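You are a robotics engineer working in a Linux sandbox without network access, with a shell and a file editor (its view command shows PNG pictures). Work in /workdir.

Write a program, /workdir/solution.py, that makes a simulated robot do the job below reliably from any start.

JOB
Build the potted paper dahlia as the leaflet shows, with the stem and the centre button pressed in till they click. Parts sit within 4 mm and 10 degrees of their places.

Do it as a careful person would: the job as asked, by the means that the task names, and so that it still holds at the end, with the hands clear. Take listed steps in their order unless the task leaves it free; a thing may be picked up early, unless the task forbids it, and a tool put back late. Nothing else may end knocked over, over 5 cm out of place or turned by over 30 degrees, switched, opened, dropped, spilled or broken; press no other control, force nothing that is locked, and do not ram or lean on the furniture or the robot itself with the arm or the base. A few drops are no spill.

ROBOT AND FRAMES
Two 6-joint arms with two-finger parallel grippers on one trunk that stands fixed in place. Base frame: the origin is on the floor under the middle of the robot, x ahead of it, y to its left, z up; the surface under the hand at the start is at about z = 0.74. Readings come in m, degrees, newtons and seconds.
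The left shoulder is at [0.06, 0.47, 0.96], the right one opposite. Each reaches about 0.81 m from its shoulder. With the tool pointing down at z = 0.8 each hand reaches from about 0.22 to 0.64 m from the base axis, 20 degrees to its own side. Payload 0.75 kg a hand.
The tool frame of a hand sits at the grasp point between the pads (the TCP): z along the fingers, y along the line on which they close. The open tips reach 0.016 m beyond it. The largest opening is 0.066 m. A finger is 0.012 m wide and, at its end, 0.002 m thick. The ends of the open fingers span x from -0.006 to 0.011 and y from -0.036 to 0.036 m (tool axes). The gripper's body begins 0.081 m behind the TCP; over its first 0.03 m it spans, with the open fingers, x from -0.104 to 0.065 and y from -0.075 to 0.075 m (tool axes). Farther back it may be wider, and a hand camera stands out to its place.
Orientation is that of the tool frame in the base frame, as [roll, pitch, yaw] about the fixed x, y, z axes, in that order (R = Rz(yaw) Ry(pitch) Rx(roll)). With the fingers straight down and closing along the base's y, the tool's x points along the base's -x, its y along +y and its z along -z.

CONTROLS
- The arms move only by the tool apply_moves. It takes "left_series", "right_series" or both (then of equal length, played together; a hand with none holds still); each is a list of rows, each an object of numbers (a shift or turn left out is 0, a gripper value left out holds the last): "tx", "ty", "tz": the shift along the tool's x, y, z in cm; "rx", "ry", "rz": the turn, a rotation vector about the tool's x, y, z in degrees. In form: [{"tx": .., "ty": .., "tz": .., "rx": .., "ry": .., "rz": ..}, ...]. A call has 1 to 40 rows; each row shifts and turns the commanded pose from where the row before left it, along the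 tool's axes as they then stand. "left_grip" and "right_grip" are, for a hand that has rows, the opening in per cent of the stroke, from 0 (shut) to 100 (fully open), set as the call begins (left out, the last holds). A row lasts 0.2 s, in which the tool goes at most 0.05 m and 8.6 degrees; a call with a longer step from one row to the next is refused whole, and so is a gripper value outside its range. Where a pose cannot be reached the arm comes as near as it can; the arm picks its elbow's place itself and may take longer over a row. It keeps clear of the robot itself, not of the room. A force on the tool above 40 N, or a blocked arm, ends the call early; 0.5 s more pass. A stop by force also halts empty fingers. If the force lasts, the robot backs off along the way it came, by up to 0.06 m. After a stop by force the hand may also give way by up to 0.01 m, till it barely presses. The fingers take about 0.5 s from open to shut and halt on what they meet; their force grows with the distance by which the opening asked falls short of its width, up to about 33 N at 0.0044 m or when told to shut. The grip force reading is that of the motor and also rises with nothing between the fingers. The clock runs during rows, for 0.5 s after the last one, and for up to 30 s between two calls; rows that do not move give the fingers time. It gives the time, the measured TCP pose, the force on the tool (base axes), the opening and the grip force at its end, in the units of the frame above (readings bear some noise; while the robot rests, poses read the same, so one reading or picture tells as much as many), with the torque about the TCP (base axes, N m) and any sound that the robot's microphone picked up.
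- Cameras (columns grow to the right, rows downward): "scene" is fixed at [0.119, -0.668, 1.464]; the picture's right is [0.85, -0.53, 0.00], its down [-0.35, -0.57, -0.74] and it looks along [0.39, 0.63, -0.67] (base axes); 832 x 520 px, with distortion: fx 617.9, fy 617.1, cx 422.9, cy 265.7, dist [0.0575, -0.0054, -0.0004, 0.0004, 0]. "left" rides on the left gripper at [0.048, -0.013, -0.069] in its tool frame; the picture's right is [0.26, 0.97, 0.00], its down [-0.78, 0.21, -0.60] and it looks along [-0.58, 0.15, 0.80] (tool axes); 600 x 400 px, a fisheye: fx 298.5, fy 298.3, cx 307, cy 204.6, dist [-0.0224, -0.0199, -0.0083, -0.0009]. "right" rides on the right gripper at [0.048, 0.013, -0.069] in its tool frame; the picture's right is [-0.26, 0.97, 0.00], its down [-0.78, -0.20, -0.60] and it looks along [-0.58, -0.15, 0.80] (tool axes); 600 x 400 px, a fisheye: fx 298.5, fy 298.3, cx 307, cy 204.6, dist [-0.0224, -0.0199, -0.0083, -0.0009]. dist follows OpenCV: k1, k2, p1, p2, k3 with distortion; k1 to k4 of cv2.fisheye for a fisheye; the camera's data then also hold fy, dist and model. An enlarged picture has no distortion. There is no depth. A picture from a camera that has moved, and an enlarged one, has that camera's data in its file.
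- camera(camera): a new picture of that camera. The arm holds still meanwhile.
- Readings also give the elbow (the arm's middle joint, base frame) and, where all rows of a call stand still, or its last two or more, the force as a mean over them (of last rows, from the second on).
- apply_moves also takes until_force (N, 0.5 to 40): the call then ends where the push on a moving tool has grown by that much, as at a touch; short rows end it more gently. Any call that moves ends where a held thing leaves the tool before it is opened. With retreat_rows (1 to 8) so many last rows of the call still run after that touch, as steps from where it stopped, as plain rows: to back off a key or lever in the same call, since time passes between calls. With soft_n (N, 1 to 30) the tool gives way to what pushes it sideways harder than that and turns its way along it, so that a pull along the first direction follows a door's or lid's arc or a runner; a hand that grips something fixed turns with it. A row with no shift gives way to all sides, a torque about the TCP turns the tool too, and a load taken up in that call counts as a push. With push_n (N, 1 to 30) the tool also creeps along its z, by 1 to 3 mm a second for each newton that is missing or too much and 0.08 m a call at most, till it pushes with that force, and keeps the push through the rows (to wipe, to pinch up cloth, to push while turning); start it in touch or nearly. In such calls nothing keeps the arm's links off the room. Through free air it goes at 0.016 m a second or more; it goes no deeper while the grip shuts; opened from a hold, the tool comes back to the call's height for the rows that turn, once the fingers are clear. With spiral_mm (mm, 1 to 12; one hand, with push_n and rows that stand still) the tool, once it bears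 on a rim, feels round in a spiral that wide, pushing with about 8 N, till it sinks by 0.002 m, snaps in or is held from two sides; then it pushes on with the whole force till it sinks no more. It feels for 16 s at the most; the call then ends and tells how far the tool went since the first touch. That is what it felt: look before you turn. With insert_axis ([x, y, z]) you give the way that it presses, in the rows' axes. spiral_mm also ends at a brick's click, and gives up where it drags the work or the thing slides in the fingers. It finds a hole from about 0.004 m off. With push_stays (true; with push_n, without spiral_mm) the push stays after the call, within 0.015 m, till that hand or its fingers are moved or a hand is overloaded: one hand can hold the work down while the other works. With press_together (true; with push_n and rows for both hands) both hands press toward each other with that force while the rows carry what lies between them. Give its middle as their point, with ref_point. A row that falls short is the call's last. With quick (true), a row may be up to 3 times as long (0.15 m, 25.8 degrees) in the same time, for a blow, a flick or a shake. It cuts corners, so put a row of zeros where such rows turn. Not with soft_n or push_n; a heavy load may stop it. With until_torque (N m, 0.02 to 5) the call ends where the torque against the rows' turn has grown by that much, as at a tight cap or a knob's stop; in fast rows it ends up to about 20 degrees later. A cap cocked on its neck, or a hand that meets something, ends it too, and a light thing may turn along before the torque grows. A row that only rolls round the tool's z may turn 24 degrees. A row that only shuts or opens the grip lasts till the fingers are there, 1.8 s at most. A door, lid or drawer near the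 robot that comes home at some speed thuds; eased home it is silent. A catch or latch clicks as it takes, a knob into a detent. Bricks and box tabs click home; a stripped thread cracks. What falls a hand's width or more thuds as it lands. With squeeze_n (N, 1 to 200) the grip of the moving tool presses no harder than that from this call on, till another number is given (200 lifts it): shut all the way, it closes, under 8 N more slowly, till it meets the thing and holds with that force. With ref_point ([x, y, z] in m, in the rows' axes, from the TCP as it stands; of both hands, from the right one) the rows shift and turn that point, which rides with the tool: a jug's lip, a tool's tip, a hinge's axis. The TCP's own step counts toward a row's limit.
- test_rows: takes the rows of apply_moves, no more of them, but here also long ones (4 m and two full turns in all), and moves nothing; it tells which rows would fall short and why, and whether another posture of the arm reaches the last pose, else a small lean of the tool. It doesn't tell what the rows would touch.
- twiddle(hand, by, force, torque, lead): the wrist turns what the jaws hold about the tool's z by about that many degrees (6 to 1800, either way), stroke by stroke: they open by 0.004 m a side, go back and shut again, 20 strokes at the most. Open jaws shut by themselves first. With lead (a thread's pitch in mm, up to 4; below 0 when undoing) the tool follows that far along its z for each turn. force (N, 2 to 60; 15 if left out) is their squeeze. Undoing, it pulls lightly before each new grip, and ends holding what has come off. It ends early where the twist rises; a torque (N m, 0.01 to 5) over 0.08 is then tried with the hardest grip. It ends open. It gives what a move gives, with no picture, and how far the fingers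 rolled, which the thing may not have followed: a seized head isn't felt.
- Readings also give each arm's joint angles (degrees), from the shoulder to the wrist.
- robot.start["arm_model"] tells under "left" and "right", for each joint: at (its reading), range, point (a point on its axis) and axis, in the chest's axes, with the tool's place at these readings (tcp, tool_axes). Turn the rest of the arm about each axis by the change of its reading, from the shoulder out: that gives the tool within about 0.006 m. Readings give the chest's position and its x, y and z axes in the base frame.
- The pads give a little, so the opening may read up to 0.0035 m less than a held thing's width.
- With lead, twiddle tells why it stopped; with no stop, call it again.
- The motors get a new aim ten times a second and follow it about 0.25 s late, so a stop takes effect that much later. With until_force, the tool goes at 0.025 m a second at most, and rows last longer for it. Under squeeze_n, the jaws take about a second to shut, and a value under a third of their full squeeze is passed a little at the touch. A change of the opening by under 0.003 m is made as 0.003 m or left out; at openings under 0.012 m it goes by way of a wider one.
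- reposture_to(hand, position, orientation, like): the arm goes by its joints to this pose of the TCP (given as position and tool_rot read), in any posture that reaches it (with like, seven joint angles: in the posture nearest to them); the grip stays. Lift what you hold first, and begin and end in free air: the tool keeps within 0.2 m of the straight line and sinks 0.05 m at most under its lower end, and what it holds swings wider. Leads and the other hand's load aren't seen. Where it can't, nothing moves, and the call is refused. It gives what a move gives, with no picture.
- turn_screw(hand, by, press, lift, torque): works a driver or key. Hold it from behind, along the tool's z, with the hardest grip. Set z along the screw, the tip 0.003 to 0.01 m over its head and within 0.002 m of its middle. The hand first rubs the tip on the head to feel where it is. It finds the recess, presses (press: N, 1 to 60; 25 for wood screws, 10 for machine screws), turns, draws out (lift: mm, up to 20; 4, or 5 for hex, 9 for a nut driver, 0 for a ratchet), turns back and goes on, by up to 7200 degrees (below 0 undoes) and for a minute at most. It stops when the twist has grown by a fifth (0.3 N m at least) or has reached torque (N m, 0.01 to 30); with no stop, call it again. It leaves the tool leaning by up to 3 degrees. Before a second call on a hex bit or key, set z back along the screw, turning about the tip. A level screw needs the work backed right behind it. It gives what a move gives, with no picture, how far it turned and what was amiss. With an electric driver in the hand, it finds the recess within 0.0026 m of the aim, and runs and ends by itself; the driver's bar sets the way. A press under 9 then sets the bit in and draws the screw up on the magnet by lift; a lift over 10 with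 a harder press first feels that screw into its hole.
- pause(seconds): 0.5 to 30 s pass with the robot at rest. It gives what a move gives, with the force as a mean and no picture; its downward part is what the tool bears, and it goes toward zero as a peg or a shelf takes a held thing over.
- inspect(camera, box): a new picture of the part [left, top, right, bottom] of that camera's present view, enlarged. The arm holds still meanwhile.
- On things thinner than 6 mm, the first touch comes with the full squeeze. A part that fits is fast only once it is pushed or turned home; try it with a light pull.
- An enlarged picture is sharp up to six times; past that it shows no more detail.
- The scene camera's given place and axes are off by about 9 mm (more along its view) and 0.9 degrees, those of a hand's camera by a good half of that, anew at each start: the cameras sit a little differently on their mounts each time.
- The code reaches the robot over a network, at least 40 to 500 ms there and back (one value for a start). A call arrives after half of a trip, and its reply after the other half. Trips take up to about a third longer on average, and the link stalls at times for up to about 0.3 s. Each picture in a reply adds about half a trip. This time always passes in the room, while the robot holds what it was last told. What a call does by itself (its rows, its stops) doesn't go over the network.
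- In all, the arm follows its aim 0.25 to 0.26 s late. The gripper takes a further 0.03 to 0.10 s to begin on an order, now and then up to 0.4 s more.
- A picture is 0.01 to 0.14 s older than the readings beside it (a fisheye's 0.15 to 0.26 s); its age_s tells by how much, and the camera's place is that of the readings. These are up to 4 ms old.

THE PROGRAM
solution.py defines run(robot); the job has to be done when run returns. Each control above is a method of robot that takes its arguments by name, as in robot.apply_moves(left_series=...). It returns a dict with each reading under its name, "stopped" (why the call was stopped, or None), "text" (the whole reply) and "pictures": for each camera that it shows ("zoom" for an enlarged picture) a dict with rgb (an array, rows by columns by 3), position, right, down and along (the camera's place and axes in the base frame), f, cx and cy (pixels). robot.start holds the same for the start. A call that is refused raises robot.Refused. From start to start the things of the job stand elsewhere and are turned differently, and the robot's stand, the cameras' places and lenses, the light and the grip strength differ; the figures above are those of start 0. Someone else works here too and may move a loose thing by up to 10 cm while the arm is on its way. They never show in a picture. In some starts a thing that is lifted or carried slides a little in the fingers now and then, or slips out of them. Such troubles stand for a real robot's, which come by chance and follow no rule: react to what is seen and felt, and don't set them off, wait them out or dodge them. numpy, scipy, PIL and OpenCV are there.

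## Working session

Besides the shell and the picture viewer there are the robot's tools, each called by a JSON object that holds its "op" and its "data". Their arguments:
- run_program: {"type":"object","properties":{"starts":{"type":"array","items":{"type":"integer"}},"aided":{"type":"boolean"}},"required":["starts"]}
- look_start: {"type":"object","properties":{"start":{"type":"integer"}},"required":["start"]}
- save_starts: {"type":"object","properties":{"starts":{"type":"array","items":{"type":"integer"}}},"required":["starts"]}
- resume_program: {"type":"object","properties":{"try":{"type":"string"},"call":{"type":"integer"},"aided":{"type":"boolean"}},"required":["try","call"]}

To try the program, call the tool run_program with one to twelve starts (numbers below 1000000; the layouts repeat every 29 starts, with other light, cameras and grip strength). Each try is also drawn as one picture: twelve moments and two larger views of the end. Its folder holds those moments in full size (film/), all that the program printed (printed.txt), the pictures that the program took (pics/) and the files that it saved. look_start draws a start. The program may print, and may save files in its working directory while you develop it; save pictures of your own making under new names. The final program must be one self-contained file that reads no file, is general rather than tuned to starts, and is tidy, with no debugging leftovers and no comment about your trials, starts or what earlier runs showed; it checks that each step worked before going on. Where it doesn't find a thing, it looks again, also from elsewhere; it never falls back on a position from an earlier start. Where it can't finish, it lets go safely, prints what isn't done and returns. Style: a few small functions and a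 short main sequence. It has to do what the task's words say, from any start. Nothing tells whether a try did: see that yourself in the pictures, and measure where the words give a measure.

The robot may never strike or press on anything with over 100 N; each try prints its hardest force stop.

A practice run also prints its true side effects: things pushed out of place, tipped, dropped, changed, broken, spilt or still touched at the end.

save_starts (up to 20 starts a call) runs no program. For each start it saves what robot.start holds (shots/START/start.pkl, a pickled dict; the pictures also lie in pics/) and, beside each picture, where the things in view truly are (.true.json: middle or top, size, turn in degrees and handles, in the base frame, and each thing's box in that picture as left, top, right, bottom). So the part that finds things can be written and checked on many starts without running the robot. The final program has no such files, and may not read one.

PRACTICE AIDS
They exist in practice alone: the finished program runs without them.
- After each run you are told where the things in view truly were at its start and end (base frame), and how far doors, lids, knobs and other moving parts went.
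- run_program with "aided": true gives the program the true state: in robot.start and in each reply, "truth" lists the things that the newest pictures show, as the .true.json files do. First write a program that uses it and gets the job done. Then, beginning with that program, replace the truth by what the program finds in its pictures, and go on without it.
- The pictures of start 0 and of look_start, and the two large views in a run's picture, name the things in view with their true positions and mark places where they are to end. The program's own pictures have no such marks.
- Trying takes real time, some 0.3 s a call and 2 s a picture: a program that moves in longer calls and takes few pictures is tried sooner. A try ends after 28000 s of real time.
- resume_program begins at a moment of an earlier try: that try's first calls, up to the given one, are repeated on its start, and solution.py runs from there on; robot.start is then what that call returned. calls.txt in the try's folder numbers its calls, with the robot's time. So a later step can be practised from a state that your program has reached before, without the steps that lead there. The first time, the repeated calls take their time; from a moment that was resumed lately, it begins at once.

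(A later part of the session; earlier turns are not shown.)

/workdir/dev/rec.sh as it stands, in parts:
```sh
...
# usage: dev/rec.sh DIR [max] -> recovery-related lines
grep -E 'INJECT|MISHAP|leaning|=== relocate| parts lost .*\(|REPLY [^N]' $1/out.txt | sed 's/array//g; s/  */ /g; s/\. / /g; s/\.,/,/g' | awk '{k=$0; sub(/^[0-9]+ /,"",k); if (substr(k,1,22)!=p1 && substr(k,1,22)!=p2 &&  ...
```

{"op": "run_program", "data": {"starts": [77,59,75,73,70,61,58,60,62,63,64,65], "aided": true}}

```text
start 77: the program ran to its end; ended at 1335 s after 726 calls; force stops 0; side effects: none; picture: runs/036_start77/film.png
truly, at the start (base frame, m): weighted clay pot middle [0.365, 0.005, 0.765], turned 94.0 degrees; felt soil disc middle [0.211, -0.026, 0.745], turned -91.0 degrees; stem sleeve middle [0.406, -0.163, 0.75], turned 0.0 degrees; large leaf pair middle [0.553, 0.21, 0.746], turned -84.0 degrees; stem sleeve middle [0.262, -0.073, 0.75], turned 7.0 degrees; small leaf pair middle [0.292, -0.121, 0.746], turned 1.0 degrees; stem sleeve middle [0.494, -0.073, 0.75], turned 31.0 degrees; star calyx middle [0.208, 0.066, 0.746], turned -13.0 degrees; crimson petal ring middle [0.254, 0.236, 0.745], turned -86.0 degrees; dark pink petal ring middle [0.496, -0.19, 0.746], turned -175.0 degrees; rose pink petal ring middle [0.244, -0.252, 0.748], turned 167.0 degrees; coral petal ring middle [0.443, 0.296, 0.749], turned -109.0 degrees; peach petal ring middle [0.501, -0.006, 0.749], turned -99.0 degrees; cream petal ring middle [0.317, 0.116, 0.749], turned -114.0 degrees; stamen ring middle [0.273, -0.002, 0.745], turned 6.0 degrees; flower stem middle [0.481, 0.099, 0.858], turned 4.0 degrees
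truly, at the end (base frame, m): weighted clay pot middle [0.366, 0.005, 0.765], turned 94.0 degrees; felt soil disc middle [0.211, -0.026, 0.745], turned -91.0 degrees; stem sleeve middle [0.406, -0.163, 0.75], turned 0.0 degrees; large leaf pair middle [0.553, 0.21, 0.746], turned -84.0 degrees; stem sleeve middle [0.262, -0.073, 0.75], turned 7.0 degrees; small leaf pair middle [0.292, -0.121, 0.746], turned 1.0 degrees; stem sleeve middle [0.494, -0.073, 0.75], turned 31.0 degrees; star calyx middle [0.208, 0.066, 0.746], turned -13.0 degrees; crimson petal ring middle [0.254, 0.236, 0.745], turned -86.0 degrees; dark pink petal ring middle [0.496, -0.19, 0.746], turned -175.0 degrees; rose pink petal ring middle [0.244, -0.252, 0.748], turned 167.0 degrees; coral petal ring middle [0.443, 0.296, 0.749], turned -109.0 degrees; peach petal ring middle [0.501, -0.005, 0.75], turned -97.0 degrees; cream petal ring middle [0.317, 0.116, 0.749], turned -114.0 degrees; stamen ring middle [0.273, -0.002, 0.745], turned 6.0 degrees; flower stem middle [0.501, 0.003, 0.764], turned 22.0 degrees
Starting over, because the stem does not enter the hole.
Starting over, because the stem's top is not in its place.
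Starting over, because the stem's top is not in its place.
Starting over, because the stem's top is not in its place.
Starting over, because the stem's top is not in its place.
Starting over, because the stem's top is not in its place.
Starting over, because the stem's top is not in its place.
Not done: the stem, felt disc, sleeve, large leaves, sleeve, small leaves, sleeve, calyx, crimson ring, dark pink ring, rose pink ring, coral ring, peach ring, cream ring, stamen ring, button, the last click.

start 59: the program ran to its end; ended at 2261 s after 1803 calls; force stops 0; side effects: none; picture: runs/036_start59/film.png
truly, at the start (base frame, m): weighted clay pot middle [0.457, 0.021, 0.765], turned -91.0 degrees; felt soil disc middle [0.342, 0.018, 0.745], turned 107.0 degrees; stem sleeve middle [0.339, -0.105, 0.75], turned -48.0 degrees; large leaf pair middle [0.582, 0.194, 0.746], turned 86.0 degrees; stem sleeve middle [0.497, 0.161, 0.75], turned -167.0 degrees; small leaf pair middle [0.466, -0.249, 0.746], turned -102.0 degrees; stem sleeve middle [0.267, -0.013, 0.75], turned -40.0 degrees; star calyx middle [0.258, 0.078, 0.746], turned 108.0 degrees; crimson petal ring middle [0.353, 0.26, 0.745], turned -83.0 degrees; dark pink petal ring middle [0.621, -0.246, 0.746], turned 10.0 degrees; rose pink petal ring middle [0.294, -0.222, 0.748], turned -95.0 degrees; coral petal ring middle [0.486, 0.266, 0.749], turned -2.0 degrees; peach petal ring middle [0.494, -0.127, 0.749], turned -163.0 degrees; cream petal ring middle [0.443, 0.144, 0.749], turned 81.0 degrees; stamen ring middle [0.269, -0.058, 0.745], turned -131.0 degrees; flower stem middle [0.567, 0.004, 0.858], turned -11.0 degrees
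truly, at the end (base frame, m): weighted clay pot middle [0.457, 0.022, 0.765], turned -91.0 degrees; felt soil disc middle [0.456, 0.022, 0.795], turned 112.0 degrees; stem sleeve middle [0.456, 0.021, 0.811], turned 2.0 degrees; large leaf pair middle [0.456, 0.021, 0.827], turned 47.0 degrees; stem sleeve middle [0.456, 0.021, 0.874], turned -164.0 degrees; small leaf pair middle [0.456, 0.021, 0.858], turned -41.0 degrees; stem sleeve middle [0.456, 0.021, 0.843], turned -13.0 degrees; crimson petal ring middle [0.457, 0.021, 0.901], turned -135.0 degrees; dark pink petal ring middle [0.457, 0.021, 0.912], turned 62.0 degrees; rose pink petal ring middle [0.456, 0.021, 0.924], turned -133.0 degrees; coral petal ring middle [0.457, 0.021, 0.935], turned -9.0 degrees; peach petal ring middle [0.457, 0.021, 0.945], turned -173.0 degrees; cream petal ring middle [0.457, 0.021, 0.955], turned 115.0 degrees; stamen ring middle [0.456, 0.022, 0.961], turned -99.0 degrees; flower stem middle [0.457, 0.022, 0.866], turned -1.0 degrees; centre button middle [0.457, 0.022, 0.978], turned -94.0 degrees
Starting over, because there was no click.
Starting over, because the cream ring is not in its place.
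The dahlia is built.

start 75: the program ran to its end; ended at 2041 s after 1542 calls; force stops 0; side effects: none; picture: runs/036_start75/film.png
truly, at the start (base frame, m): weighted clay pot middle [0.467, -0.014, 0.765], turned -108.0 degrees; felt soil disc middle [0.328, -0.032, 0.745], turned -120.0 degrees; stem sleeve middle [0.27, 0.16, 0.75], turned -38.0 degrees; large leaf pair middle [0.573, 0.226, 0.746], turned -113.0 degrees; stem sleeve middle [0.314, 0.1, 0.75], turned 8.0 degrees; small leaf pair middle [0.418, -0.169, 0.746], turned -93.0 degrees; stem sleeve middle [0.256, -0.037, 0.75], turned -72.0 degrees; star calyx middle [0.251, 0.097, 0.746], turned -55.0 degrees; crimson petal ring middle [0.324, 0.33, 0.745], turned 70.0 degrees; dark pink petal ring middle [0.537, -0.232, 0.746], turned 6.0 degrees; rose pink petal ring middle [0.316, -0.243, 0.748], turned 161.0 degrees; coral petal ring middle [0.462, 0.281, 0.749], turned 85.0 degrees; peach petal ring middle [0.591, -0.022, 0.749], turned 97.0 degrees; cream petal ring middle [0.412, 0.125, 0.749], turned 81.0 degrees; stamen ring middle [0.255, -0.078, 0.745], turned -44.0 degrees; flower stem middle [0.583, 0.091, 0.858], turned 8.0 degrees
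truly, at the end (base frame, m): weighted clay pot middle [0.467, -0.013, 0.765], turned -108.0 degrees; felt soil disc middle [0.467, -0.012, 0.795], turned -152.0 degrees; stem sleeve middle [0.467, -0.013, 0.874], turned -61.0 degrees; large leaf pair middle [0.467, -0.013, 0.827], turned -139.0 degrees; stem sleeve middle [0.467, -0.012, 0.811], turned -37.0 degrees; small leaf pair middle [0.467, -0.012, 0.858], turned -49.0 degrees; stem sleeve middle [0.467, -0.013, 0.843], turned -23.0 degrees; crimson petal ring middle [0.467, -0.013, 0.901], turned 100.0 degrees; dark pink petal ring middle [0.467, -0.013, 0.912], turned 56.0 degrees; rose pink petal ring middle [0.467, -0.012, 0.924], turned 112.0 degrees; coral petal ring middle [0.467, -0.013, 0.935], turned 22.0 degrees; peach petal ring middle [0.467, -0.013, 0.945], turned 128.0 degrees; cream petal ring middle [0.468, -0.012, 0.955], turned 109.0 degrees; stamen ring middle [0.467, -0.012, 0.961], turned 2.0 degrees; flower stem middle [0.467, -0.013, 0.866], turned -5.0 degrees; centre button middle [0.467, -0.013, 0.978], turned 4.0 degrees
The dahlia is built.

start 73: the program ran to its end; ended at 961 s after 666 calls; force stops 0; side effects: none; picture: runs/036_start73/film.png
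truly, at the start (base frame, m): weighted clay pot middle [0.492, 0.077, 0.765], turned -95.0 degrees; felt soil disc middle [0.448, -0.037, 0.745], turned -113.0 degrees; stem sleeve middle [0.556, 0.167, 0.75], turned -51.0 degrees; large leaf pair middle [0.633, 0.287, 0.746], turned -80.0 degrees; stem sleeve middle [0.394, 0.194, 0.75], turned -97.0 degrees; small leaf pair middle [0.464, -0.156, 0.746], turned -67.0 degrees; stem sleeve middle [0.4, 0.101, 0.75], turned 16.0 degrees; star calyx middle [0.311, 0.188, 0.746], turned -109.0 degrees; crimson petal ring middle [0.339, 0.336, 0.745], turned -90.0 degrees; dark pink petal ring middle [0.624, -0.168, 0.746], turned 28.0 degrees; rose pink petal ring middle [0.342, -0.212, 0.748], turned -5.0 degrees; coral petal ring middle [0.485, 0.308, 0.749], turned -116.0 degrees; peach petal ring middle [0.33, 0.019, 0.749], turned 90.0 degrees; cream petal ring middle [0.491, 0.174, 0.749], turned -157.0 degrees; stamen ring middle [0.535, -0.044, 0.745], turned 50.0 degrees; flower stem middle [0.64, 0.064, 0.858], turned 11.0 degrees
truly, at the end (base frame, m): weighted clay pot middle [0.492, 0.077, 0.765], turned -95.0 degrees; felt soil disc middle [0.448, -0.037, 0.745], turned -113.0 degrees; stem sleeve middle [0.556, 0.167, 0.75], turned -51.0 degrees; large leaf pair middle [0.633, 0.287, 0.746], turned -80.0 degrees; stem sleeve middle [0.394, 0.194, 0.75], turned -97.0 degrees; small leaf pair middle [0.464, -0.156, 0.746], turned -67.0 degrees; stem sleeve middle [0.4, 0.101, 0.75], turned 16.0 degrees; star calyx middle [0.311, 0.188, 0.746], turned -109.0 degrees; crimson petal ring middle [0.339, 0.336, 0.745], turned -90.0 degrees; dark pink petal ring middle [0.624, -0.168, 0.746], turned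 28.0 degrees; rose pink petal ring middle [0.342, -0.212, 0.748], turned -5.0 degrees; coral petal ring middle [0.485, 0.308, 0.749], turned -116.0 degrees; peach petal ring middle [0.33, 0.019, 0.749], turned 90.0 degrees; cream petal ring middle [0.491, 0.174, 0.749], turned -157.0 degrees; stamen ring middle [0.535, -0.044, 0.745], turned 50.0 degrees; flower stem middle [0.691, -0.039, 0.762], turned 30.0 degrees
Starting over, because the stem does not enter the hole.
Starting over, because the stem or the pot is not to be seen.
Starting over, because the stem or the pot is not to be seen.
Starting over, because the stem or the pot is not to be seen.
Starting over, because the stem or the pot is not to be seen.
Starting over, because the stem or the pot is not to be seen.
Starting over, because the stem or the pot is not to be seen.
Not done: the stem, felt disc, sleeve, large leaves, sleeve, small leaves, sleeve, calyx, crimson ring, dark pink ring, rose pink ring, coral ring, peach ring, cream ring, stamen ring, button, the last click.

start 70: the program ran to its end; ended at 2383 s after 1807 calls; force stops 0; side effects: none; picture: runs/036_start70/film.png
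truly, at the start (base frame, m): weighted clay pot middle [0.422, -0.032, 0.765], turned 71.0 degrees; felt soil disc middle [0.299, -0.103, 0.745], turned 16.0 degrees; stem sleeve middle [0.296, 0.067, 0.75], turned -160.0 degrees; large leaf pair middle [0.534, 0.194, 0.746], turned -83.0 degrees; stem sleeve middle [0.529, -0.078, 0.75], turned 74.0 degrees; small leaf pair middle [0.389, -0.238, 0.746], turned -73.0 degrees; stem sleeve middle [0.474, 0.053, 0.75], turned 175.0 degrees; star calyx middle [0.217, -0.053, 0.746], turned -173.0 degrees; crimson petal ring middle [0.25, 0.197, 0.745], turned -110.0 degrees; dark pink petal ring middle [0.521, -0.325, 0.746], turned 158.0 degrees; rose pink petal ring middle [0.249, -0.23, 0.748], turned 160.0 degrees; coral petal ring middle [0.395, 0.244, 0.749], turned -170.0 degrees; peach petal ring middle [0.534, -0.152, 0.749], turned 168.0 degrees; cream petal ring middle [0.408, 0.147, 0.749], turned 16.0 degrees; stamen ring middle [0.364, -0.127, 0.745], turned 11.0 degrees; flower stem middle [0.557, 0.035, 0.858], turned 16.0 degrees
truly, at the end (base frame, m): weighted clay pot middle [0.422, -0.033, 0.765], turned 72.0 degrees; felt soil disc middle [0.422, -0.033, 0.795], turned 30.0 degrees; stem sleeve middle [0.422, -0.033, 0.843], turned -164.0 degrees; large leaf pair middle [0.422, -0.033, 0.827], turned -119.0 degrees; stem sleeve middle [0.422, -0.033, 0.811], turned 60.0 degrees; small leaf pair middle [0.422, -0.033, 0.858], turned -27.0 degrees; stem sleeve middle [0.422, -0.033, 0.874], turned 147.0 degrees; crimson petal ring middle [0.422, -0.033, 0.901], turned -58.0 degrees; dark pink petal ring middle [0.422, -0.033, 0.912], turned 167.0 degrees; rose pink petal ring middle [0.422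, -0.033, 0.924], turned 132.0 degrees; coral petal ring middle [0.422, -0.033, 0.935], turned 146.0 degrees; peach petal ring middle [0.422, -0.033, 0.945], turned 146.0 degrees; cream petal ring middle [0.422, -0.033, 0.955], turned 35.0 degrees; stamen ring middle [0.422, -0.033, 0.961], turned -19.0 degrees; flower stem middle [0.422, -0.033, 0.866], turned -8.0 degrees; centre button middle [0.422, -0.033, 0.978], turned -26.0 degrees
Starting over, because the sleeve is not in its place.
Starting over, because the right arm was stopped.
Starting over, because the left arm was stopped.
The dahlia is built.

start 61: the program ran to its end; ended at 2094 s after 1710 calls; force stops 0; side effects: none; picture: runs/036_start61/film.png
truly, at the start (base frame, m): weighted clay pot middle [0.434, 0.071, 0.765], turned 98.0 degrees; felt soil disc middle [0.223, 0.124, 0.745], turned 165.0 degrees; stem sleeve middle [0.297, -0.006, 0.75], turned -53.0 degrees; large leaf pair middle [0.538, 0.319, 0.746], turned -99.0 degrees; stem sleeve middle [0.339, 0.169, 0.75], turned -58.0 degrees; small leaf pair middle [0.371, -0.138, 0.746], turned -109.0 degrees; stem sleeve middle [0.427, 0.297, 0.75], turned -26.0 degrees; star calyx middle [0.236, 0.228, 0.746], turned 165.0 degrees; crimson petal ring middle [0.262, 0.389, 0.745], turned -90.0 degrees; dark pink petal ring middle [0.495, -0.117, 0.746], turned -71.0 degrees; rose pink petal ring middle [0.239, -0.088, 0.748], turned -75.0 degrees; coral petal ring middle [0.421, 0.391, 0.749], turned 41.0 degrees; peach petal ring middle [0.422, 0.175, 0.749], turned -93.0 degrees; cream petal ring middle [0.307, 0.1, 0.749], turned -174.0 degrees; stamen ring middle [0.532, 0.048, 0.745], turned 73.0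 degrees; flower stem middle [0.54, 0.15, 0.858], turned -15.0 degrees
truly, at the end (base frame, m): weighted clay pot middle [0.436, 0.071, 0.765], turned 98.0 degrees; felt soil disc middle [0.436, 0.071, 0.795], turned -128.0 degrees; stem sleeve middle [0.436, 0.071, 0.811], turned -38.0 degrees; large leaf pair middle [0.436, 0.071, 0.827], turned -141.0 degrees; stem sleeve middle [0.436, 0.071, 0.874], turned -103.0 degrees; small leaf pair middle [0.436, 0.071, 0.858], turned -49.0 degrees; stem sleeve middle [0.436, 0.071, 0.843], turned -4.0 degrees; star calyx middle [0.434, 0.07, 0.89], turned -148.0 degrees; crimson petal ring middle [0.436, 0.071, 0.901], turned -54.0 degrees; dark pink petal ring middle [0.436, 0.071, 0.912], turned -94.0 degrees; rose pink petal ring middle [0.436, 0.071, 0.924], turned -30.0 degrees; coral petal ring middle [0.436, 0.071, 0.935], turned -16.0 degrees; peach petal ring middle [0.436, 0.071, 0.945], turned -98.0 degrees; cream petal ring middle [0.436, 0.071, 0.955], turned -168.0 degrees; stamen ring middle [0.436, 0.071, 0.961], turned 92.0 degrees; flower stem middle [0.436, 0.071, 0.866], turned -19.0 degrees
The dahlia is built.

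start 58: the program ran to its end; ended at 2314 s after 1865 calls; force stops 0; side effects: none; picture: runs/036_start58/film.png
truly, at the start (base frame, m): weighted clay pot middle [0.351, -0.052, 0.765], turned -2.0 degrees; felt soil disc middle [0.247, -0.132, 0.745], turned 86.0 degrees; stem sleeve middle [0.457, 0.013, 0.75], turned -96.0 degrees; large leaf pair middle [0.528, 0.186, 0.746], turned 98.0 degrees; stem sleeve middle [0.548, -0.19, 0.75], turned 26.0 degrees; small leaf pair middle [0.447, -0.303, 0.746], turned -60.0 degrees; stem sleeve middle [0.431, 0.137, 0.75], turned 134.0 degrees; star calyx middle [0.284, 0.098, 0.746], turned -65.0 degrees; crimson petal ring middle [0.257, 0.244, 0.745], turned 74.0 degrees; dark pink petal ring middle [0.595, -0.333, 0.746], turned -95.0 degrees; rose pink petal ring middle [0.242, -0.28, 0.748], turned -51.0 degrees; coral petal ring middle [0.43, 0.212, 0.749], turned -1.0 degrees; peach petal ring middle [0.472, -0.137, 0.749], turned 12.0 degrees; cream petal ring middle [0.376, 0.116, 0.749], turned -10.0 degrees; stamen ring middle [0.255, -0.017, 0.745], turned -139.0 degrees; flower stem middle [0.529, 0.032, 0.858], turned 12.0 degrees
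truly, at the end (base frame, m): weighted clay pot middle [0.352, -0.052, 0.765], turned -2.0 degrees; felt soil disc middle [0.352, -0.053, 0.795], turned 48.0 degrees; stem sleeve middle [0.352, -0.052, 0.874], turned -145.0 degrees; large leaf pair middle [0.351, -0.052, 0.827], turned 89.0 degrees; small leaf pair middle [0.352, -0.052, 0.858], turned -1.0 degrees; stem sleeve middle [0.351, -0.052, 0.843], turned 134.0 degrees; crimson petal ring middle [0.351, -0.052, 0.901], turned 89.0 degrees; dark pink petal ring middle [0.351, -0.052, 0.912], turned -45.0 degrees; rose pink petal ring middle [0.351, -0.052, 0.924], turned -90.0 degrees; coral petal ring middle [0.351, -0.052, 0.935], turned 0.0 degrees; peach petal ring middle [0.351, -0.052, 0.945], turned -4.0 degrees; cream petal ring middle [0.351, -0.052, 0.955], turned 15.0 degrees; stamen ring middle [0.352, -0.052, 0.961], turned -114.0 degrees; flower stem middle [0.352, -0.052, 0.866], turned -10.0 degrees; centre button middle [0.352, -0.052, 0.978], turned 74.0 degrees; blue mould lid middle [0.545, -0.44, 0.747], turned -88.0 degrees
Starting over, because the left arm was stopped.
The dahlia is built.

start 60: the program ran to its end; ended at 2790 s after 2375 calls; force stops 0; side effects: none; picture: runs/036_start60/film.png
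truly, at the start (base frame, m): weighted clay pot middle [0.509, 0.08, 0.765], turned 152.0 degrees; felt soil disc middle [0.324, -0.068, 0.745], turned -105.0 degrees; stem sleeve middle [0.318, 0.073, 0.75], turned -15.0 degrees; large leaf pair middle [0.475, 0.186, 0.746], turned 5.0 degrees; stem sleeve middle [0.299, 0.162, 0.75], turned 168.0 degrees; small leaf pair middle [0.469, -0.155, 0.746], turned -122.0 degrees; stem sleeve middle [0.354, 0.026, 0.75], turned -41.0 degrees; star calyx middle [0.607, 0.278, 0.746], turned -97.0 degrees; crimson petal ring middle [0.344, 0.32, 0.745], turned -101.0 degrees; dark pink petal ring middle [0.61, -0.178, 0.746], turned 134.0 degrees; rose pink petal ring middle [0.341, -0.178, 0.748], turned -28.0 degrees; coral petal ring middle [0.498, 0.292, 0.749], turned 83.0 degrees; peach petal ring middle [0.581, -0.048, 0.749], turned 8.0 degrees; cream petal ring middle [0.617, 0.052, 0.749], turned -164.0 degrees; stamen ring middle [0.48, -0.058, 0.745], turned 177.0 degrees; flower stem middle [0.633, 0.142, 0.858], turned -22.0 degrees
truly, at the end (base frame, m): weighted clay pot middle [0.509, 0.079, 0.765], turned 153.0 degrees; felt soil disc middle [0.509, 0.079, 0.795], turned -75.0 degrees; stem sleeve middle [0.509, 0.079, 0.811], turned 15.0 degrees; large leaf pair middle [0.509, 0.079, 0.827], turned 31.0 degrees; stem sleeve middle [0.509, 0.079, 0.843], turned -119.0 degrees; small leaf pair middle [0.509, 0.079, 0.858], turned 126.0 degrees; stem sleeve middle [0.509, 0.078, 0.874], turned -59.0 degrees; crimson petal ring middle [0.509, 0.079, 0.901], turned -57.0 degrees; dark pink petal ring middle [0.509, 0.079, 0.912], turned -163.0 degrees; rose pink petal ring middle [0.509, 0.079,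 0.924], turned -3.0 degrees; coral petal ring middle [0.509, 0.079, 0.935], turned 88.0 degrees; peach petal ring middle [0.509, 0.079, 0.945], turned 74.0 degrees; cream petal ring middle [0.509, 0.079, 0.956], turned 91.0 degrees; stamen ring middle [0.509, 0.079, 0.962], turned 173.0 degrees; flower stem middle [0.509, 0.079, 0.866], turned -38.0 degrees; centre button middle [0.514, 0.06, 0.969], turned 79.0 degrees
Starting over, because the left arm was stopped.
Starting over, because there was no click.
Starting over, because the button is not on the stem.
Starting over, because the button is not on the stem.
Starting over, because the button is not on the stem.
Starting over, because the button is not on the stem.
Starting over, because the button is not on the stem.
Not done: the last click.

start 62: the program ran to its end; ended at 2713 s after 1886 calls; force stops 0; side effects: none; picture: runs/036_start62/film.png
truly, at the start (base frame, m): weighted clay pot middle [0.446, -0.053, 0.765], turned 145.0 degrees; felt soil disc middle [0.271, -0.159, 0.745], turned -90.0 degrees; stem sleeve middle [0.328, -0.109, 0.75], turned -50.0 degrees; large leaf pair middle [0.572, 0.188, 0.746], turned -88.0 degrees; stem sleeve middle [0.415, 0.121, 0.75], turned 163.0 degrees; small leaf pair middle [0.394, -0.231, 0.746], turned -88.0 degrees; stem sleeve middle [0.292, 0.011, 0.75], turned 58.0 degrees; star calyx middle [0.292, 0.081, 0.746], turned -65.0 degrees; crimson petal ring middle [0.289, 0.195, 0.745], turned -89.0 degrees; dark pink petal ring middle [0.523, -0.282, 0.746], turned -160.0 degrees; rose pink petal ring middle [0.303, -0.315, 0.748], turned -9.0 degrees; coral petal ring middle [0.472, 0.239, 0.749], turned 24.0 degrees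; peach petal ring middle [0.565, -0.124, 0.749], turned -96.0 degrees; cream petal ring middle [0.474, 0.11, 0.749], turned -89.0 degrees; stamen ring middle [0.598, -0.026, 0.745], turned 154.0 degrees; flower stem middle [0.581, 0.05, 0.858], turned 3.0 degrees
truly, at the end (base frame, m): weighted clay pot middle [0.446, -0.052, 0.765], turned 145.0 degrees; felt soil disc middle [0.447, -0.052, 0.795], turned -128.0 degrees; stem sleeve middle [0.447, -0.052, 0.811], turned -95.0 degrees; large leaf pair middle [0.447, -0.052, 0.827], turned -148.0 degrees; stem sleeve middle [0.446, -0.053, 0.874], turned 111.0 degrees; small leaf pair middle [0.446, -0.052, 0.858], turned -58.0 degrees; stem sleeve middle [0.446, -0.052, 0.843], turned 24.0 degrees; crimson petal ring middle [0.446, -0.052, 0.901], turned -58.0 degrees; dark pink petal ring middle [0.446, -0.053, 0.912], turned -132.0 degrees; rose pink petal ring middle [0.446, -0.053, 0.924], turned -7.0 degrees; coral petal ring middle [0.446, -0.053, 0.935], turned 16.0 degrees; peach petal ring middle [0.447, -0.053, 0.945], turned -100.0 degrees; cream petal ring middle [0.446, -0.053, 0.955], turned -117.0 degrees; stamen ring middle [0.446, -0.053, 0.961], turned -170.0 degrees; flower stem middle [0.446, -0.052, 0.866], turned -8.0 degrees; centre button middle [0.446, -0.052, 0.978], turned 1.0 degrees
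Starting over, because the large leaves is not in its place.
Starting over, because the left arm was stopped.
The dahlia is built.

start 63: the program ran to its end; ended at 2286 s after 1535 calls; force stops 0; side effects: none; picture: runs/036_start63/film.png
truly, at the start (base frame, m): weighted clay pot middle [0.341, 0.105, 0.765], turned -173.0 degrees; felt soil disc middle [0.323, -0.006, 0.745], turned -92.0 degrees; stem sleeve middle [0.469, -0.093, 0.75], turned 84.0 degrees; large leaf pair middle [0.584, 0.219, 0.746], turned -101.0 degrees; stem sleeve middle [0.437, 0.134, 0.75], turned 104.0 degrees; small leaf pair middle [0.419, -0.222, 0.746], turned -91.0 degrees; stem sleeve middle [0.456, -0.056, 0.75], turned -106.0 degrees; star calyx middle [0.251, 0.149, 0.746], turned -178.0 degrees; crimson petal ring middle [0.319, 0.284, 0.745], turned -8.0 degrees; dark pink petal ring middle [0.551, -0.22, 0.746], turned -44.0 degrees; rose pink petal ring middle [0.29, -0.117, 0.748], turned -59.0 degrees; coral petal ring middle [0.488, 0.288, 0.749], turned -179.0 degrees; peach petal ring middle [0.585, -0.055, 0.749], turned 100.0 degrees; cream petal ring middle [0.485, 0.003, 0.749], turned -1.0 degrees; stamen ring middle [0.426, 0.09, 0.745], turned -169.0 degrees; flower stem middle [0.569, 0.046, 0.858], turned 9.0 degrees
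truly, at the end (base frame, m): weighted clay pot middle [0.342, 0.105, 0.765], turned -174.0 degrees; felt soil disc middle [0.342, 0.106, 0.795], turned -125.0 degrees; stem sleeve middle [0.342, 0.106, 0.843], turned 122.0 degrees; large leaf pair middle [0.342, 0.105, 0.827], turned -120.0 degrees; stem sleeve middle [0.342, 0.105, 0.811], turned 150.0 degrees; small leaf pair middle [0.342, 0.106, 0.858], turned -27.0 degrees; stem sleeve middle [0.342, 0.105, 0.874], turned -117.0 degrees; star calyx middle [0.34, 0.105, 0.89], turned -152.0 degrees; crimson petal ring middle [0.342, 0.106, 0.901], turned -1.0 degrees; dark pink petal ring middle [0.342, 0.106, 0.912], turned -40.0 degrees; rose pink petal ring middle [0.342, 0.106, 0.924], turned -83.0 degrees; coral petal ring middle [0.342, 0.106, 0.935], turned -172.0 degrees; peach petal ring middle [0.342, 0.106, 0.945], turned 107.0 degrees; cream petal ring middle [0.342, 0.106, 0.955], turned -3.0 degrees; stamen ring middle [0.342, 0.106, 0.961], turned -110.0 degrees; flower stem middle [0.342, 0.105, 0.866], turned -7.0 degrees
Starting over, because the crimson ring is not in its place.
The dahlia is built.

start 64: the program ran to its end; ended at 1743 s after 1457 calls; force stops 0; side effects: none; picture: runs/036_start64/film.png
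truly, at the start (base frame, m): weighted clay pot middle [0.445, -0.025, 0.765], turned -90.0 degrees; felt soil disc middle [0.271, 0.013, 0.745], turned -118.0 degrees; stem sleeve middle [0.363, -0.083, 0.75], turned 3.0 degrees; large leaf pair middle [0.595, 0.241, 0.746], turned 82.0 degrees; stem sleeve middle [0.481, 0.064, 0.75], turned 131.0 degrees; small leaf pair middle [0.416, -0.275, 0.746], turned -90.0 degrees; stem sleeve middle [0.55, -0.091, 0.75], turned 114.0 degrees; star calyx middle [0.327, 0.1, 0.746], turned -94.0 degrees; crimson petal ring middle [0.322, 0.208, 0.745], turned -86.0 degrees; dark pink petal ring middle [0.531, -0.266, 0.746], turned 17.0 degrees; rose pink petal ring middle [0.3, -0.26, 0.748], turned -158.0 degrees; coral petal ring middle [0.465, 0.134, 0.749], turned 1.0 degrees; peach petal ring middle [0.454, -0.135, 0.749], turned -123.0 degrees; cream petal ring middle [0.289, -0.098, 0.749], turned 142.0 degrees; stamen ring middle [0.354, 0.026, 0.745], turned -39.0 degrees; flower stem middle [0.556, 0.0, 0.858], turned -31.0 degrees
truly, at the end (base frame, m): weighted clay pot middle [0.444, -0.024, 0.765], turned -90.0 degrees; felt soil disc middle [0.444, -0.024, 0.795], turned -151.0 degrees; stem sleeve middle [0.445, -0.024, 0.874], turned 0.0 degrees; large leaf pair middle [0.445, -0.024, 0.827], turned 45.0 degrees; stem sleeve middle [0.445, -0.024, 0.843], turned 135.0 degrees; small leaf pair middle [0.445, -0.024, 0.858], turned -45.0 degrees; stem sleeve middle [0.444, -0.024, 0.811], turned 128.0 degrees; crimson petal ring middle [0.445, -0.024, 0.901], turned -45.0 degrees; dark pink petal ring middle [0.444, -0.024, 0.912], turned 60.0 degrees; rose pink petal ring middle [0.444, -0.024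, 0.924], turned -172.0 degrees; coral petal ring middle [0.444, -0.024, 0.935], turned 28.0 degrees; peach petal ring middle [0.444, -0.024, 0.945], turned -136.0 degrees; cream petal ring middle [0.444, -0.024, 0.955], turned 110.0 degrees; stamen ring middle [0.444, -0.024, 0.961], turned -47.0 degrees; flower stem middle [0.444, -0.024, 0.866], turned -37.0 degrees; centre button middle [0.444, -0.024, 0.978], turned 46.0 degrees
The dahlia is built.

start 65: the program ran to its end; ended at 2128 s after 1669 calls; force stops 0; side effects: none; picture: runs/036_start65/film.png
truly, at the start (base frame, m): weighted clay pot middle [0.393, 0.154, 0.765], turned 0.0 degrees; felt soil disc middle [0.372, 0.054, 0.745], turned 22.0 degrees; stem sleeve middle [0.322, 0.123, 0.75], turned -172.0 degrees; large leaf pair middle [0.627, 0.358, 0.746], turned 97.0 degrees; stem sleeve middle [0.506, 0.246, 0.75], turned 100.0 degrees; small leaf pair middle [0.463, -0.04, 0.746], turned -89.0 degrees; stem sleeve middle [0.287, -0.146, 0.75], turned 12.0 degrees; star calyx middle [0.321, 0.31, 0.746], turned -112.0 degrees; crimson petal ring middle [0.344, 0.443, 0.745], turned -88.0 degrees; dark pink petal ring middle [0.578, -0.101, 0.746], turned 36.0 degrees; rose pink petal ring middle [0.366, -0.049, 0.748], turned -95.0 degrees; coral petal ring middle [0.476, 0.41, 0.749], turned -21.0 degrees; peach petal ring middle [0.63, 0.119, 0.749], turned 175.0 degrees; cream petal ring middle [0.409, 0.267, 0.749], turned -162.0 degrees; stamen ring middle [0.473, 0.191, 0.745], turned 135.0 degrees; flower stem middle [0.63, 0.22, 0.858], turned -12.0 degrees
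truly, at the end (base frame, m): weighted clay pot middle [0.394, 0.154, 0.765], turned 0.0 degrees; felt soil disc middle [0.394, 0.155, 0.795], turned 4.0 degrees; stem sleeve middle [0.393, 0.154, 0.874], turned -82.0 degrees; large leaf pair middle [0.394, 0.155, 0.827], turned 60.0 degrees; stem sleeve middle [0.394, 0.155, 0.843], turned 81.0 degrees; small leaf pair middle [0.394, 0.154, 0.858], turned -33.0 degrees; stem sleeve middle [0.394, 0.154, 0.811], turned 40.0 degrees; star calyx middle [0.394, 0.152, 0.89], turned -85.0 degrees; crimson petal ring middle [0.394, 0.155, 0.901], turned -91.0 degrees; dark pink petal ring middle [0.393, 0.154, 0.912], turned 74.0 degrees; rose pink petal ring middle [0.394, 0.155, 0.924], turned -84.0 degrees; coral petal ring middle [0.394, 0.155, 0.935], turned -31.0 degrees; peach petal ring middle [0.394, 0.155, 0.945], turned 151.0 degrees; cream petal ring middle [0.393, 0.154, 0.955], turned -140.0 degrees; stamen ring middle [0.393, 0.154, 0.961], turned -173.0 degrees; flower stem middle [0.394, 0.154, 0.866], turned -34.0 degrees
Starting over, because the small leaves is not in its place.
The dahlia is built.
```

```bash
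cd /workdir; for s in 77 73; do echo == $s; grep -v '^   ' runs/036_start$s/out.txt | sed 's/array//g; s/  */ /g' | cut -c1-150 | grep -v side | head -28; done
```

```text
== 77
94 calibration 0.4482
94 survey [0.37 0. 0.79] [0.49 0.09 0.74] 
94 parts lost [] built 0 []
135 019_top shows 1.319 off [1. 2.9 0. ]
149 020_stem width 0.0074 shows 0.9058
182 021_hole round 1.331 shows 0.9101
193 022_hole round 1.319 shows 0.9415
193 hole [-0.49 -1.26 0. ] [ 1.15 -0.64 0. ]
216 entry [ 2.23 -7.55 9.7 ]
258 023_hole round 1.357 shows 0.952
268 024_hole round 1.347 shows 0.8182
268 hole [ 0.43 -10.87 0. ] [-4.6 -1.69 0. ]
293 entry [ 2.29 -6.69 10.65]
334 025_hole round 1.38 shows 0.9365
344 026_hole round 1.374 shows 0.6578
344 hole [ 0.18 -15.39 0. ] [-7.27 -1.26 0. ]
367 entry [ 3.54 -7.08 10.66]
408 027_hole round 1.395 shows 0.7479
418 028_hole round 1.349 shows 0.4362
441 MISHAP the stem does not enter the hole
578 survey [0.37 0. 0.79] [ 0.32 -0.13 0.74] 
578 parts lost ['peach ring'] built 0 []
619 047_top shows 0.4491 off [-14.8 -8.1 0. ]
619 MISHAP the stem's top is not in its place
720 survey [0.37 0. 0.79] [ 0.29 -0.13 0.74] 
720 parts lost ['peach ring'] built 0 []
761 066_top shows 0.592 off [-10.2 -2.1 0. ]
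761 MISHAP the stem's top is not in its place
== 73
77 calibration 0.3865
77 survey [0.49 0.08 0.79] [0.64 0.07 0.74] 
77 parts lost [] built 0 []
119 019_top shows 1.289 off [0.9 2.8 0. ]
129 020_stem width 0.007 shows 0.8968
156 021_hole round 1.342 shows 0.8867
166 022_hole round 1.357 shows 0.9111
166 hole [-2.4 -2.58 0. ] [1.71 1.57 0. ]
185 entry [ 4.96 -5.91 9.58]
220 023_hole round 1.375 shows 0.931
229 024_hole round 1.399 shows 0.8205
229 hole [ 0.2 -12.9 0. ] [-3.32 -0.67 0. ]
249 entry [ 5.37 -4.75 10.89]
284 025_hole round 1.338 shows 0.816
294 026_hole round 1.434 shows 0.5581
329 027_hole round 1.368 shows 0.8272
339 028_hole round 1.415 shows 0.5606
359 MISHAP the stem does not enter the hole
469 survey [0.49 0.08 0.79] None 
469 MISHAP the stem or the pot is not to be seen
564 survey [0.49 0.08 0.79] None 
564 MISHAP the stem or the pot is not to be seen
661 survey [0.49 0.08 0.79] None 
661 MISHAP the stem or the pot is not to be seen
758 survey [0.49 0.08 0.79] None 
758 MISHAP the stem or the pot is not to be seen
855 survey [0.49 0.08 0.79] None 
855 MISHAP the stem or the pot is not to be seen
```

```bash
cd /workdir && awk '$1>160 && $1<218 && $2=="l"' runs/036_start77/steps.txt | sed 's/  */ /g' | cut -c1-100; echo; awk '$1>135 && $1<187 && $2=="l"' runs/036_start73/steps.txt | sed 's/  */ /g' | cut -c1-100; cat dev/t44.py; grep -h -E ' entry ' runs/03[346]_*/out.txt | awk '$1<330' | sed 's/  */ /g' | tr '\n' ';' | cut -c1-1200
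```

```text
160.8 l 842.9 [-0.33 -0.04 -1.6 ] [ 0.35 -0.02 -0.13] [4.6, -1.8, -3.2] 0.0066
161.8 l 852.9 [ 0.34 -0.09 -1.15] [ 0.3 -0.07 -0.03] [3.2, -1.9, -3.6] 0.0066
162.9 l 872.9 [ 0.14 -0.59 1.14] [ 0.02 -0.33 -0.16] [4.4, -1.8, -2.1] 0.0066
164.1 l 912.9 [-2.74 2.05 -4.38] [0.55 0.54 0.21] [1.4, -0.7, -3.5] 0.0066
165.3 l 932.9 [-2.55 1.91 -5.16] [0.53 0.64 0.22] [-1.1, 0.7, -2.9] 0.0066
170.3 l 919.7 [ 1.05 -0.02 -0.15] [ 0.01 -0.33 0.07] [1.0, -0.5, 1.9] 0.0066
171.3 l 912.5 [0.91 0.77 0.42] [ 0.07 -0.28 0.18] [0.2, -1.4, 1.4] 0.0066
172.3 l 907.7 [0.91 0.56 1.43] [ 0.1 -0.28 0.18] [0.6, -0.9, 1.6] 0.0066
173.5 l 904.5 [1.32 0.67 0.94] [ 0.13 -0.28 0.28] [0.7, -0.8, 1.7] 0.0066
174.5 l 902.3 [1.06 0.94 0.01] [ 0.16 -0.23 0.29] [0.1, -0.6, 1.8] 0.0066
175.6 l 900.6 [ 0.93 0.44 -0.15] [ 0.08 -0.28 0.28] [1.1, -0.9, 1.5] 0.0066
176.6 l 898.9 [ 0.55 0.64 -0.82] [ 0.19 -0.23 0.29] [1.4, -0.7, 1.7] 0.0066
177.6 l 897.9 [0.05 0. 0.06] [ 0.1 -0.23 0.29] [0.8, 0.0, 2.1] 0.0066
194.5 l 905.7 [ 1.38 1.77 -1.6 ] [0.23 0.02 0.14] [-0.7, 0.3, -2.5] 0.0066
195.6 l 911.7 [ 1.36 1.22 -1.01] [0.17 0.02 0.24] [0.1, -0.1, -3.0] 0.0066
196.6 l 921.7 [ 0.95 -0.2 -1.09] [0.17 0.12 0.36] [-0.3, 0.0, -2.5] 0.0066
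197.8 l 908.4 [ 1.73 -1.21 0.39] [-0.07 -0.4 0.14] [0.9, -1.0, 1.1] 0.0066
198.8 l 900.3 [ 1.16 -1.32 1.21] [-0.01 -0.35 0.15] [0.5, -1.3, 2.0] 0.0066
199.9 l 894.8 [ 0.87 -0.27 1.09] [ 0.04 -0.35 0.15] [0.9, 0.0, 2.0] 0.0066
200.9 l 891.2 [0.17 0.23 1.64] [ 0.08 -0.35 0.15] [0.8, -0.4, 1.6] 0.0066
201.9 l 888.7 [-0.5 0.72 0.47] [ 0.11 -0.3 0.16] [0.9, -0.3, 2.1] 0.0066
202.9 l 887.0 [-0.77 0.88 -0.88] [ 0.22 -0.26 -0.03] [0.7, 0.0, 1.8] 0.0066
204.0 l 885.3 [-1.23 1.51 -1.46] [ 0.33 -0.16 0.09] [0.2, 0.9, 2.2] 0.0066
205.0 l 883.7 [-1.13 1.44 -1.21] [ 0.34 -0.16 0.09] [-0.1, 0.0, 1.1] 0.0066
206.0 l 880.6 [-1.59 2.01 -3.18] [0.56 0.12 0.15] [-1.4, 1.2, -0.6] 0.0066
207.1 l 878.9 [-1.59 1.83 -2.4 ] [0.56 0.13 0.15] [-1.8, 1.7, 2.1] 0.0066
208.1 l 876.7 [-1.89 1.76 -1.97] [0.65 0.31 0.1 ] [-2.4, 1.9, 3.4] 0.0066
209.1 l 873.0 [-1.31 0.33 1.77] [0.37 0.26 0.19] [-2.4, 2.9, 4.1] 0.0066
210.2 l 871.3 [-0.84 -1.24 3.58] [0.08 0.16 0.06] [-2.0, 3.3, 6.2] 0.0066
211.2 l 869.7 [-0.02 -3.13 4.89] [-0.3 0.15 0.16] [-2.3, 2.8, 8.0] 0.0066
212.2 l 871.0 [-0.12 -3.35 3.48] [-0.3 0.15 0.06] [-2.6, 1.7, 5.5] 0.0066
213.3 l 868.6 [-0.06 -4.14 5.9 ] [-0.59 0.05 -0.16] [-2.1, 1.9, 8.9] 0.0066
214.3 l 866.9 [ 1.22 -5.65 7.47] [-0.95 -0.31 -0.05] [-1.3, 0.3, 9.8] 0.0066
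215.4 l 865.2 [ 2.22 -7.21 8.74] [-1.51 -0.49 -0. ] [0.7, -0.5, 11.1] 0.0066
216.4 l 863.7 [ 2.23 -7.55 9.7 ] [-1.87 -0.87 -0.1 ] [0.6, -2.1, 10.9] 0.0066
217.6 l 877.6 [0.48 0.61 1.04] [ 0.16 -0.43 -0.19] [2.7, -2.9, -2.6] 0.0066

135.1 l 832.9 [ 0.58 -0.12 1.74] [-0.01 -0.85 -0.01] [1.7, 0.2, 1.0] 0.066
137.4 l 836.9 [-2.38 0.36 -4.6 ] [ 0.28 0.24 -0.01] [5.0, -1.7, -0.4] 0.005
138.2 l 842.9 [ -3.62 0.79 -10.51] [0.67 0.92 0. ] [5.4, -2.7, -2.6] 0.005
139.1 l 852.9 [ -3.79 1.16 -10.23] [0.82 1.21 0.08] [3.6, -2.0, -4.1] 0.005
140.1 l 872.9 [ -3.04 1.24 -10.23] [0.93 1.73 0.16] [0.1, 0.4, -3.4] 0.005
141.4 l 912.9 [-1.57 0.91 -4.87] [0.83 1.57 0.19] [0.0, -0.6, -2.4] 0.005
142.4 l 932.9 [-0.37 0.11 -6. ] [0.87 1.64 0.08] [0.5, -0.2, -2.8] 0.005
146.9 l 918.1 [ 1.15 0.63 -0.8 ] [ 0.16 -0.49 0.14] [0.3, -1.4, 2.5] 0.005
147.7 l 911.5 [ 0.83 0.9 -0.13] [ 0.29 -0.29 0.25] [-0.5, 0.2, 0.9] 0.005
148.5 l 907.0 [ 1.49 0.85 -0.65] [ 0.31 -0.32 0.32] [0.6, -0.1, 0.9] 0.005
149.3 l 904.0 [1.57 0.74 0.56] [ 0.26 -0.46 0.27] [0.9, -0.7, 0.9] 0.005
150.1 l 902.0 [ 0.54 -0.13 -0.11] [ 0.24 -0.42 0.27] [1.3, -0.7, 1.5] 0.005
150.9 l 900.3 [ 0.19 0.24 -0.41] [ 0.24 -0.41 0.36] [1.7, -0.9, 2.7] 0.005
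151.7 l 897.9 [-0.37 0. -1.23] [ 0.3 -0.29 0.27] [0.8, 0.1, 1.4] 0.005
167.2 l 905.6 [-0.57 0.55 -2.84] [0.06 0.22 0.21] [0.5, 0.1, -3.4] 0.005
168.0 l 911.6 [ 0.42 0.12 -2.93] [0.17 0.19 0.23] [0.5, -0.1, -3.2] 0.005
168.8 l 921.6 [ 0.67 0.48 -1.83] [0.18 0.12 0.27] [0.6, -0.3, -2.8] 0.005
169.8 l 907.8 [0.76 0. 4.56] [ 0.14 -0.23 0.14] [0.8, 0.1, 1.1] 0.005
170.6 l 899.8 [ 1.62 -0.21 2.35] [ 0.27 -0.25 0.08] [0.8, 0.5, 1.0] 0.005
171.4 l 894.4 [ 1.19 -0.18 -0.09] [ 0.29 -0.28 0.13] [0.4, -1.3, 2.0] 0.005
172.2 l 890.9 [0.13 0.45 0.79] [ 0.27 -0.22 0.13] [0.7, -0.9, 0.8] 0.005
173.0 l 888.4 [0.06 0.42 0.6 ] [ 0.27 -0.22 0.11] [1.9, 0.3, 1.2] 0.005
173.8 l 886.7 [0.19 0.41 0.21] [ 0.28 -0.25 0.19] [1.0, -0.6, 2.0] 0.005
174.6 l 885.0 [-0.03 0.37 0.4 ] [ 0.27 -0.21 0.1 ] [1.4, -0.4, 1.5] 0.005
175.4 l 883.6 [-0.97 0.61 0.08] [ 0.25 -0.16 0. ] [0.3, 0.2, 1.1] 0.005
176.2 l 881.3 [-1.26 0.98 -1.64] [0.37 0.06 0.13] [-0.8, -0.1, 1.2] 0.005
177.0 l 879.6 [-2.04 1.27 -2.43] [0.49 0.27 0.06] [-0.8, 0.6, 1.8] 0.005
177.8 l 877.9 [-2.07 1.15 -2.03] [0.49 0.27 0.05] [-1.8, 0.1, 1.3] 0.005
178.6 l 876.6 [-2.12 1.17 -1.6 ] [0.51 0.23 0.04] [-1.6, 1.0, 1.8] 0.005
179.4 l 873.1 [-1.77 0.76 0.45] [0.34 0.37 0.18] [-3.3, 2.9, 5.4] 0.005
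180.2 l 871.4 [-1.2 -0.12 2.15] [0.12 0.37 0.2 ] [-4.4, 2.8, 6.1] 0.005
180.9 l 869.6 [ 0.75 -1.86 4.02] [-0.24 0.21 0.39] [-2.6, 3.4, 6.9] 0.005
181.8 l 870.3 [ 0.82 -1.92 3.29] [-0.22 0.17 0.28] [-2.8, 2.3, 7.1] 0.005
182.5 l 868.1 [ 2.02 -3.03 5.32] [-0.51 0.09 0.28] [-3.4, 1.9, 8.9] 0.0048
183.3 l 866.4 [ 3.02 -3.96 6.92] [-0.81 -0.19 0.24] [-0.7, 0.7, 9.3] 0.0048
184.1 l 864.7 [ 4.05 -5.03 8.54] [-1.25 -0.43 0.31] [0.6, 0.6, 11.6] 0.0048
184.9 l 863.6 [ 4.96 -5.91 9.58] [-1.63 -0.78 0.34] [1.4, -0.3, 11.8] 0.0048
186.0 l 877.4 [-0.77 1.11 -0.53] [ 0.44 -0.01 -0.12] [3.2, -1.0, -3.9] 0.0048
186.8 l 883.4 [ 0.31 1.35 -0.83] [ 0.37 -0.11 0.19] [3.4, -1.5, -2.4] 0.0048
# pot / stem / leaves truth through time
import sys,re,glob,pickle
d=sys.argv[1]; last=None
for l in open(d+'/out.txt'):
    m=re.search(r'^(\d+) (\d+)_(\w+) ',l)
    if m:
        try: T=pickle.load(open(f'{d}/v/{m[2]}.truth','rb'))
        except Exception: continue
        T=T['things'] if isinstance(T,dict) else T
        g={x['name']:x for x in T}; s=g.get('flower stem')
        if s:
            k=(round(s['centre'][0]*1000),round(s['centre'][1]*1000),s.get('yaw'),s.get('tilt'))
            if last is None or abs(k[2]-last[2])>1.5 or k[3]!=last[3]: print(m[1],m[2],m[3],k); last=k
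    elif re.search('=== thread|turned|shifted',l): print('     ',l.strip()[:90])
284 entry [ 2.14 -6.76 9.25];206 entry [-0.06 0.57 -0.5 ];326 entry [-0.04 -0.16 -0.17];222 entry [-1.31 0.93 -0.79];198 entry [ 3.63 -7.06 8.84];264 entry [0.85 0.01 0.51];179 entry [ 3.02 -6.96 11.07];240 entry [-0.84 1.51 -0.43];307 entry [ 1.15 -1.37 1.16];184 entry [-1.93 1.13 -1.56];207 entry [ 2.59 -1.17 1.33];189 entry [-0.51 0.27 -0.3 ];271 entry [ 0.32 -0.23 -0.66];181 entry [ 1.37 -0.29 0.33];320 entry [-0.68 -0.28 -0.44];217 entry [ 2.07 -4.85 8.26];294 entry [ 1.4 -1.45 2.35];229 entry [ 3.24 -7.27 13.07];310 entry [ 0.99 -1.98 1.81];201 entry [0.37 0.03 0.13];190 entry [ 1.82 -6.63 9.34];254 entry [ 1.84 -3.71 2.91];184 entry [ 1.56 -0.72 0.66];325 entry [0.14 1.33 1.27];177 entry [-1.3 0.48 -1.69];183 entry [-1.19 0.1 -1.52];187 entry [-1.17 0.3 -1.68];176 entry [ 0.14 0.28 -1.17];194 entry [ 0.16 -0.07 1.98];209 entry [-0.59 0.77 -1.63];228 entry [-0.56 1.39 -0.91];186 entry [-0.74 0.01 0.6 ];290 entry [-0.58 -0.07 -1.58];198 entry [ 1.04 -0.09 1.2 ];310 entry [-0.79 -0.44 -0.88];193 entry [-0.16 0.35 -0.04];302 entry [0.03 0.46 0.46];185 entry [ 4.96 -5.91 9.58];249 entry [ 5.37 -4.75 10.89];204 entry [-0.06 0.43 -1.29];216 entry [ 2.23 -7.55 9.7 ];293 entry [ 2.29
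```

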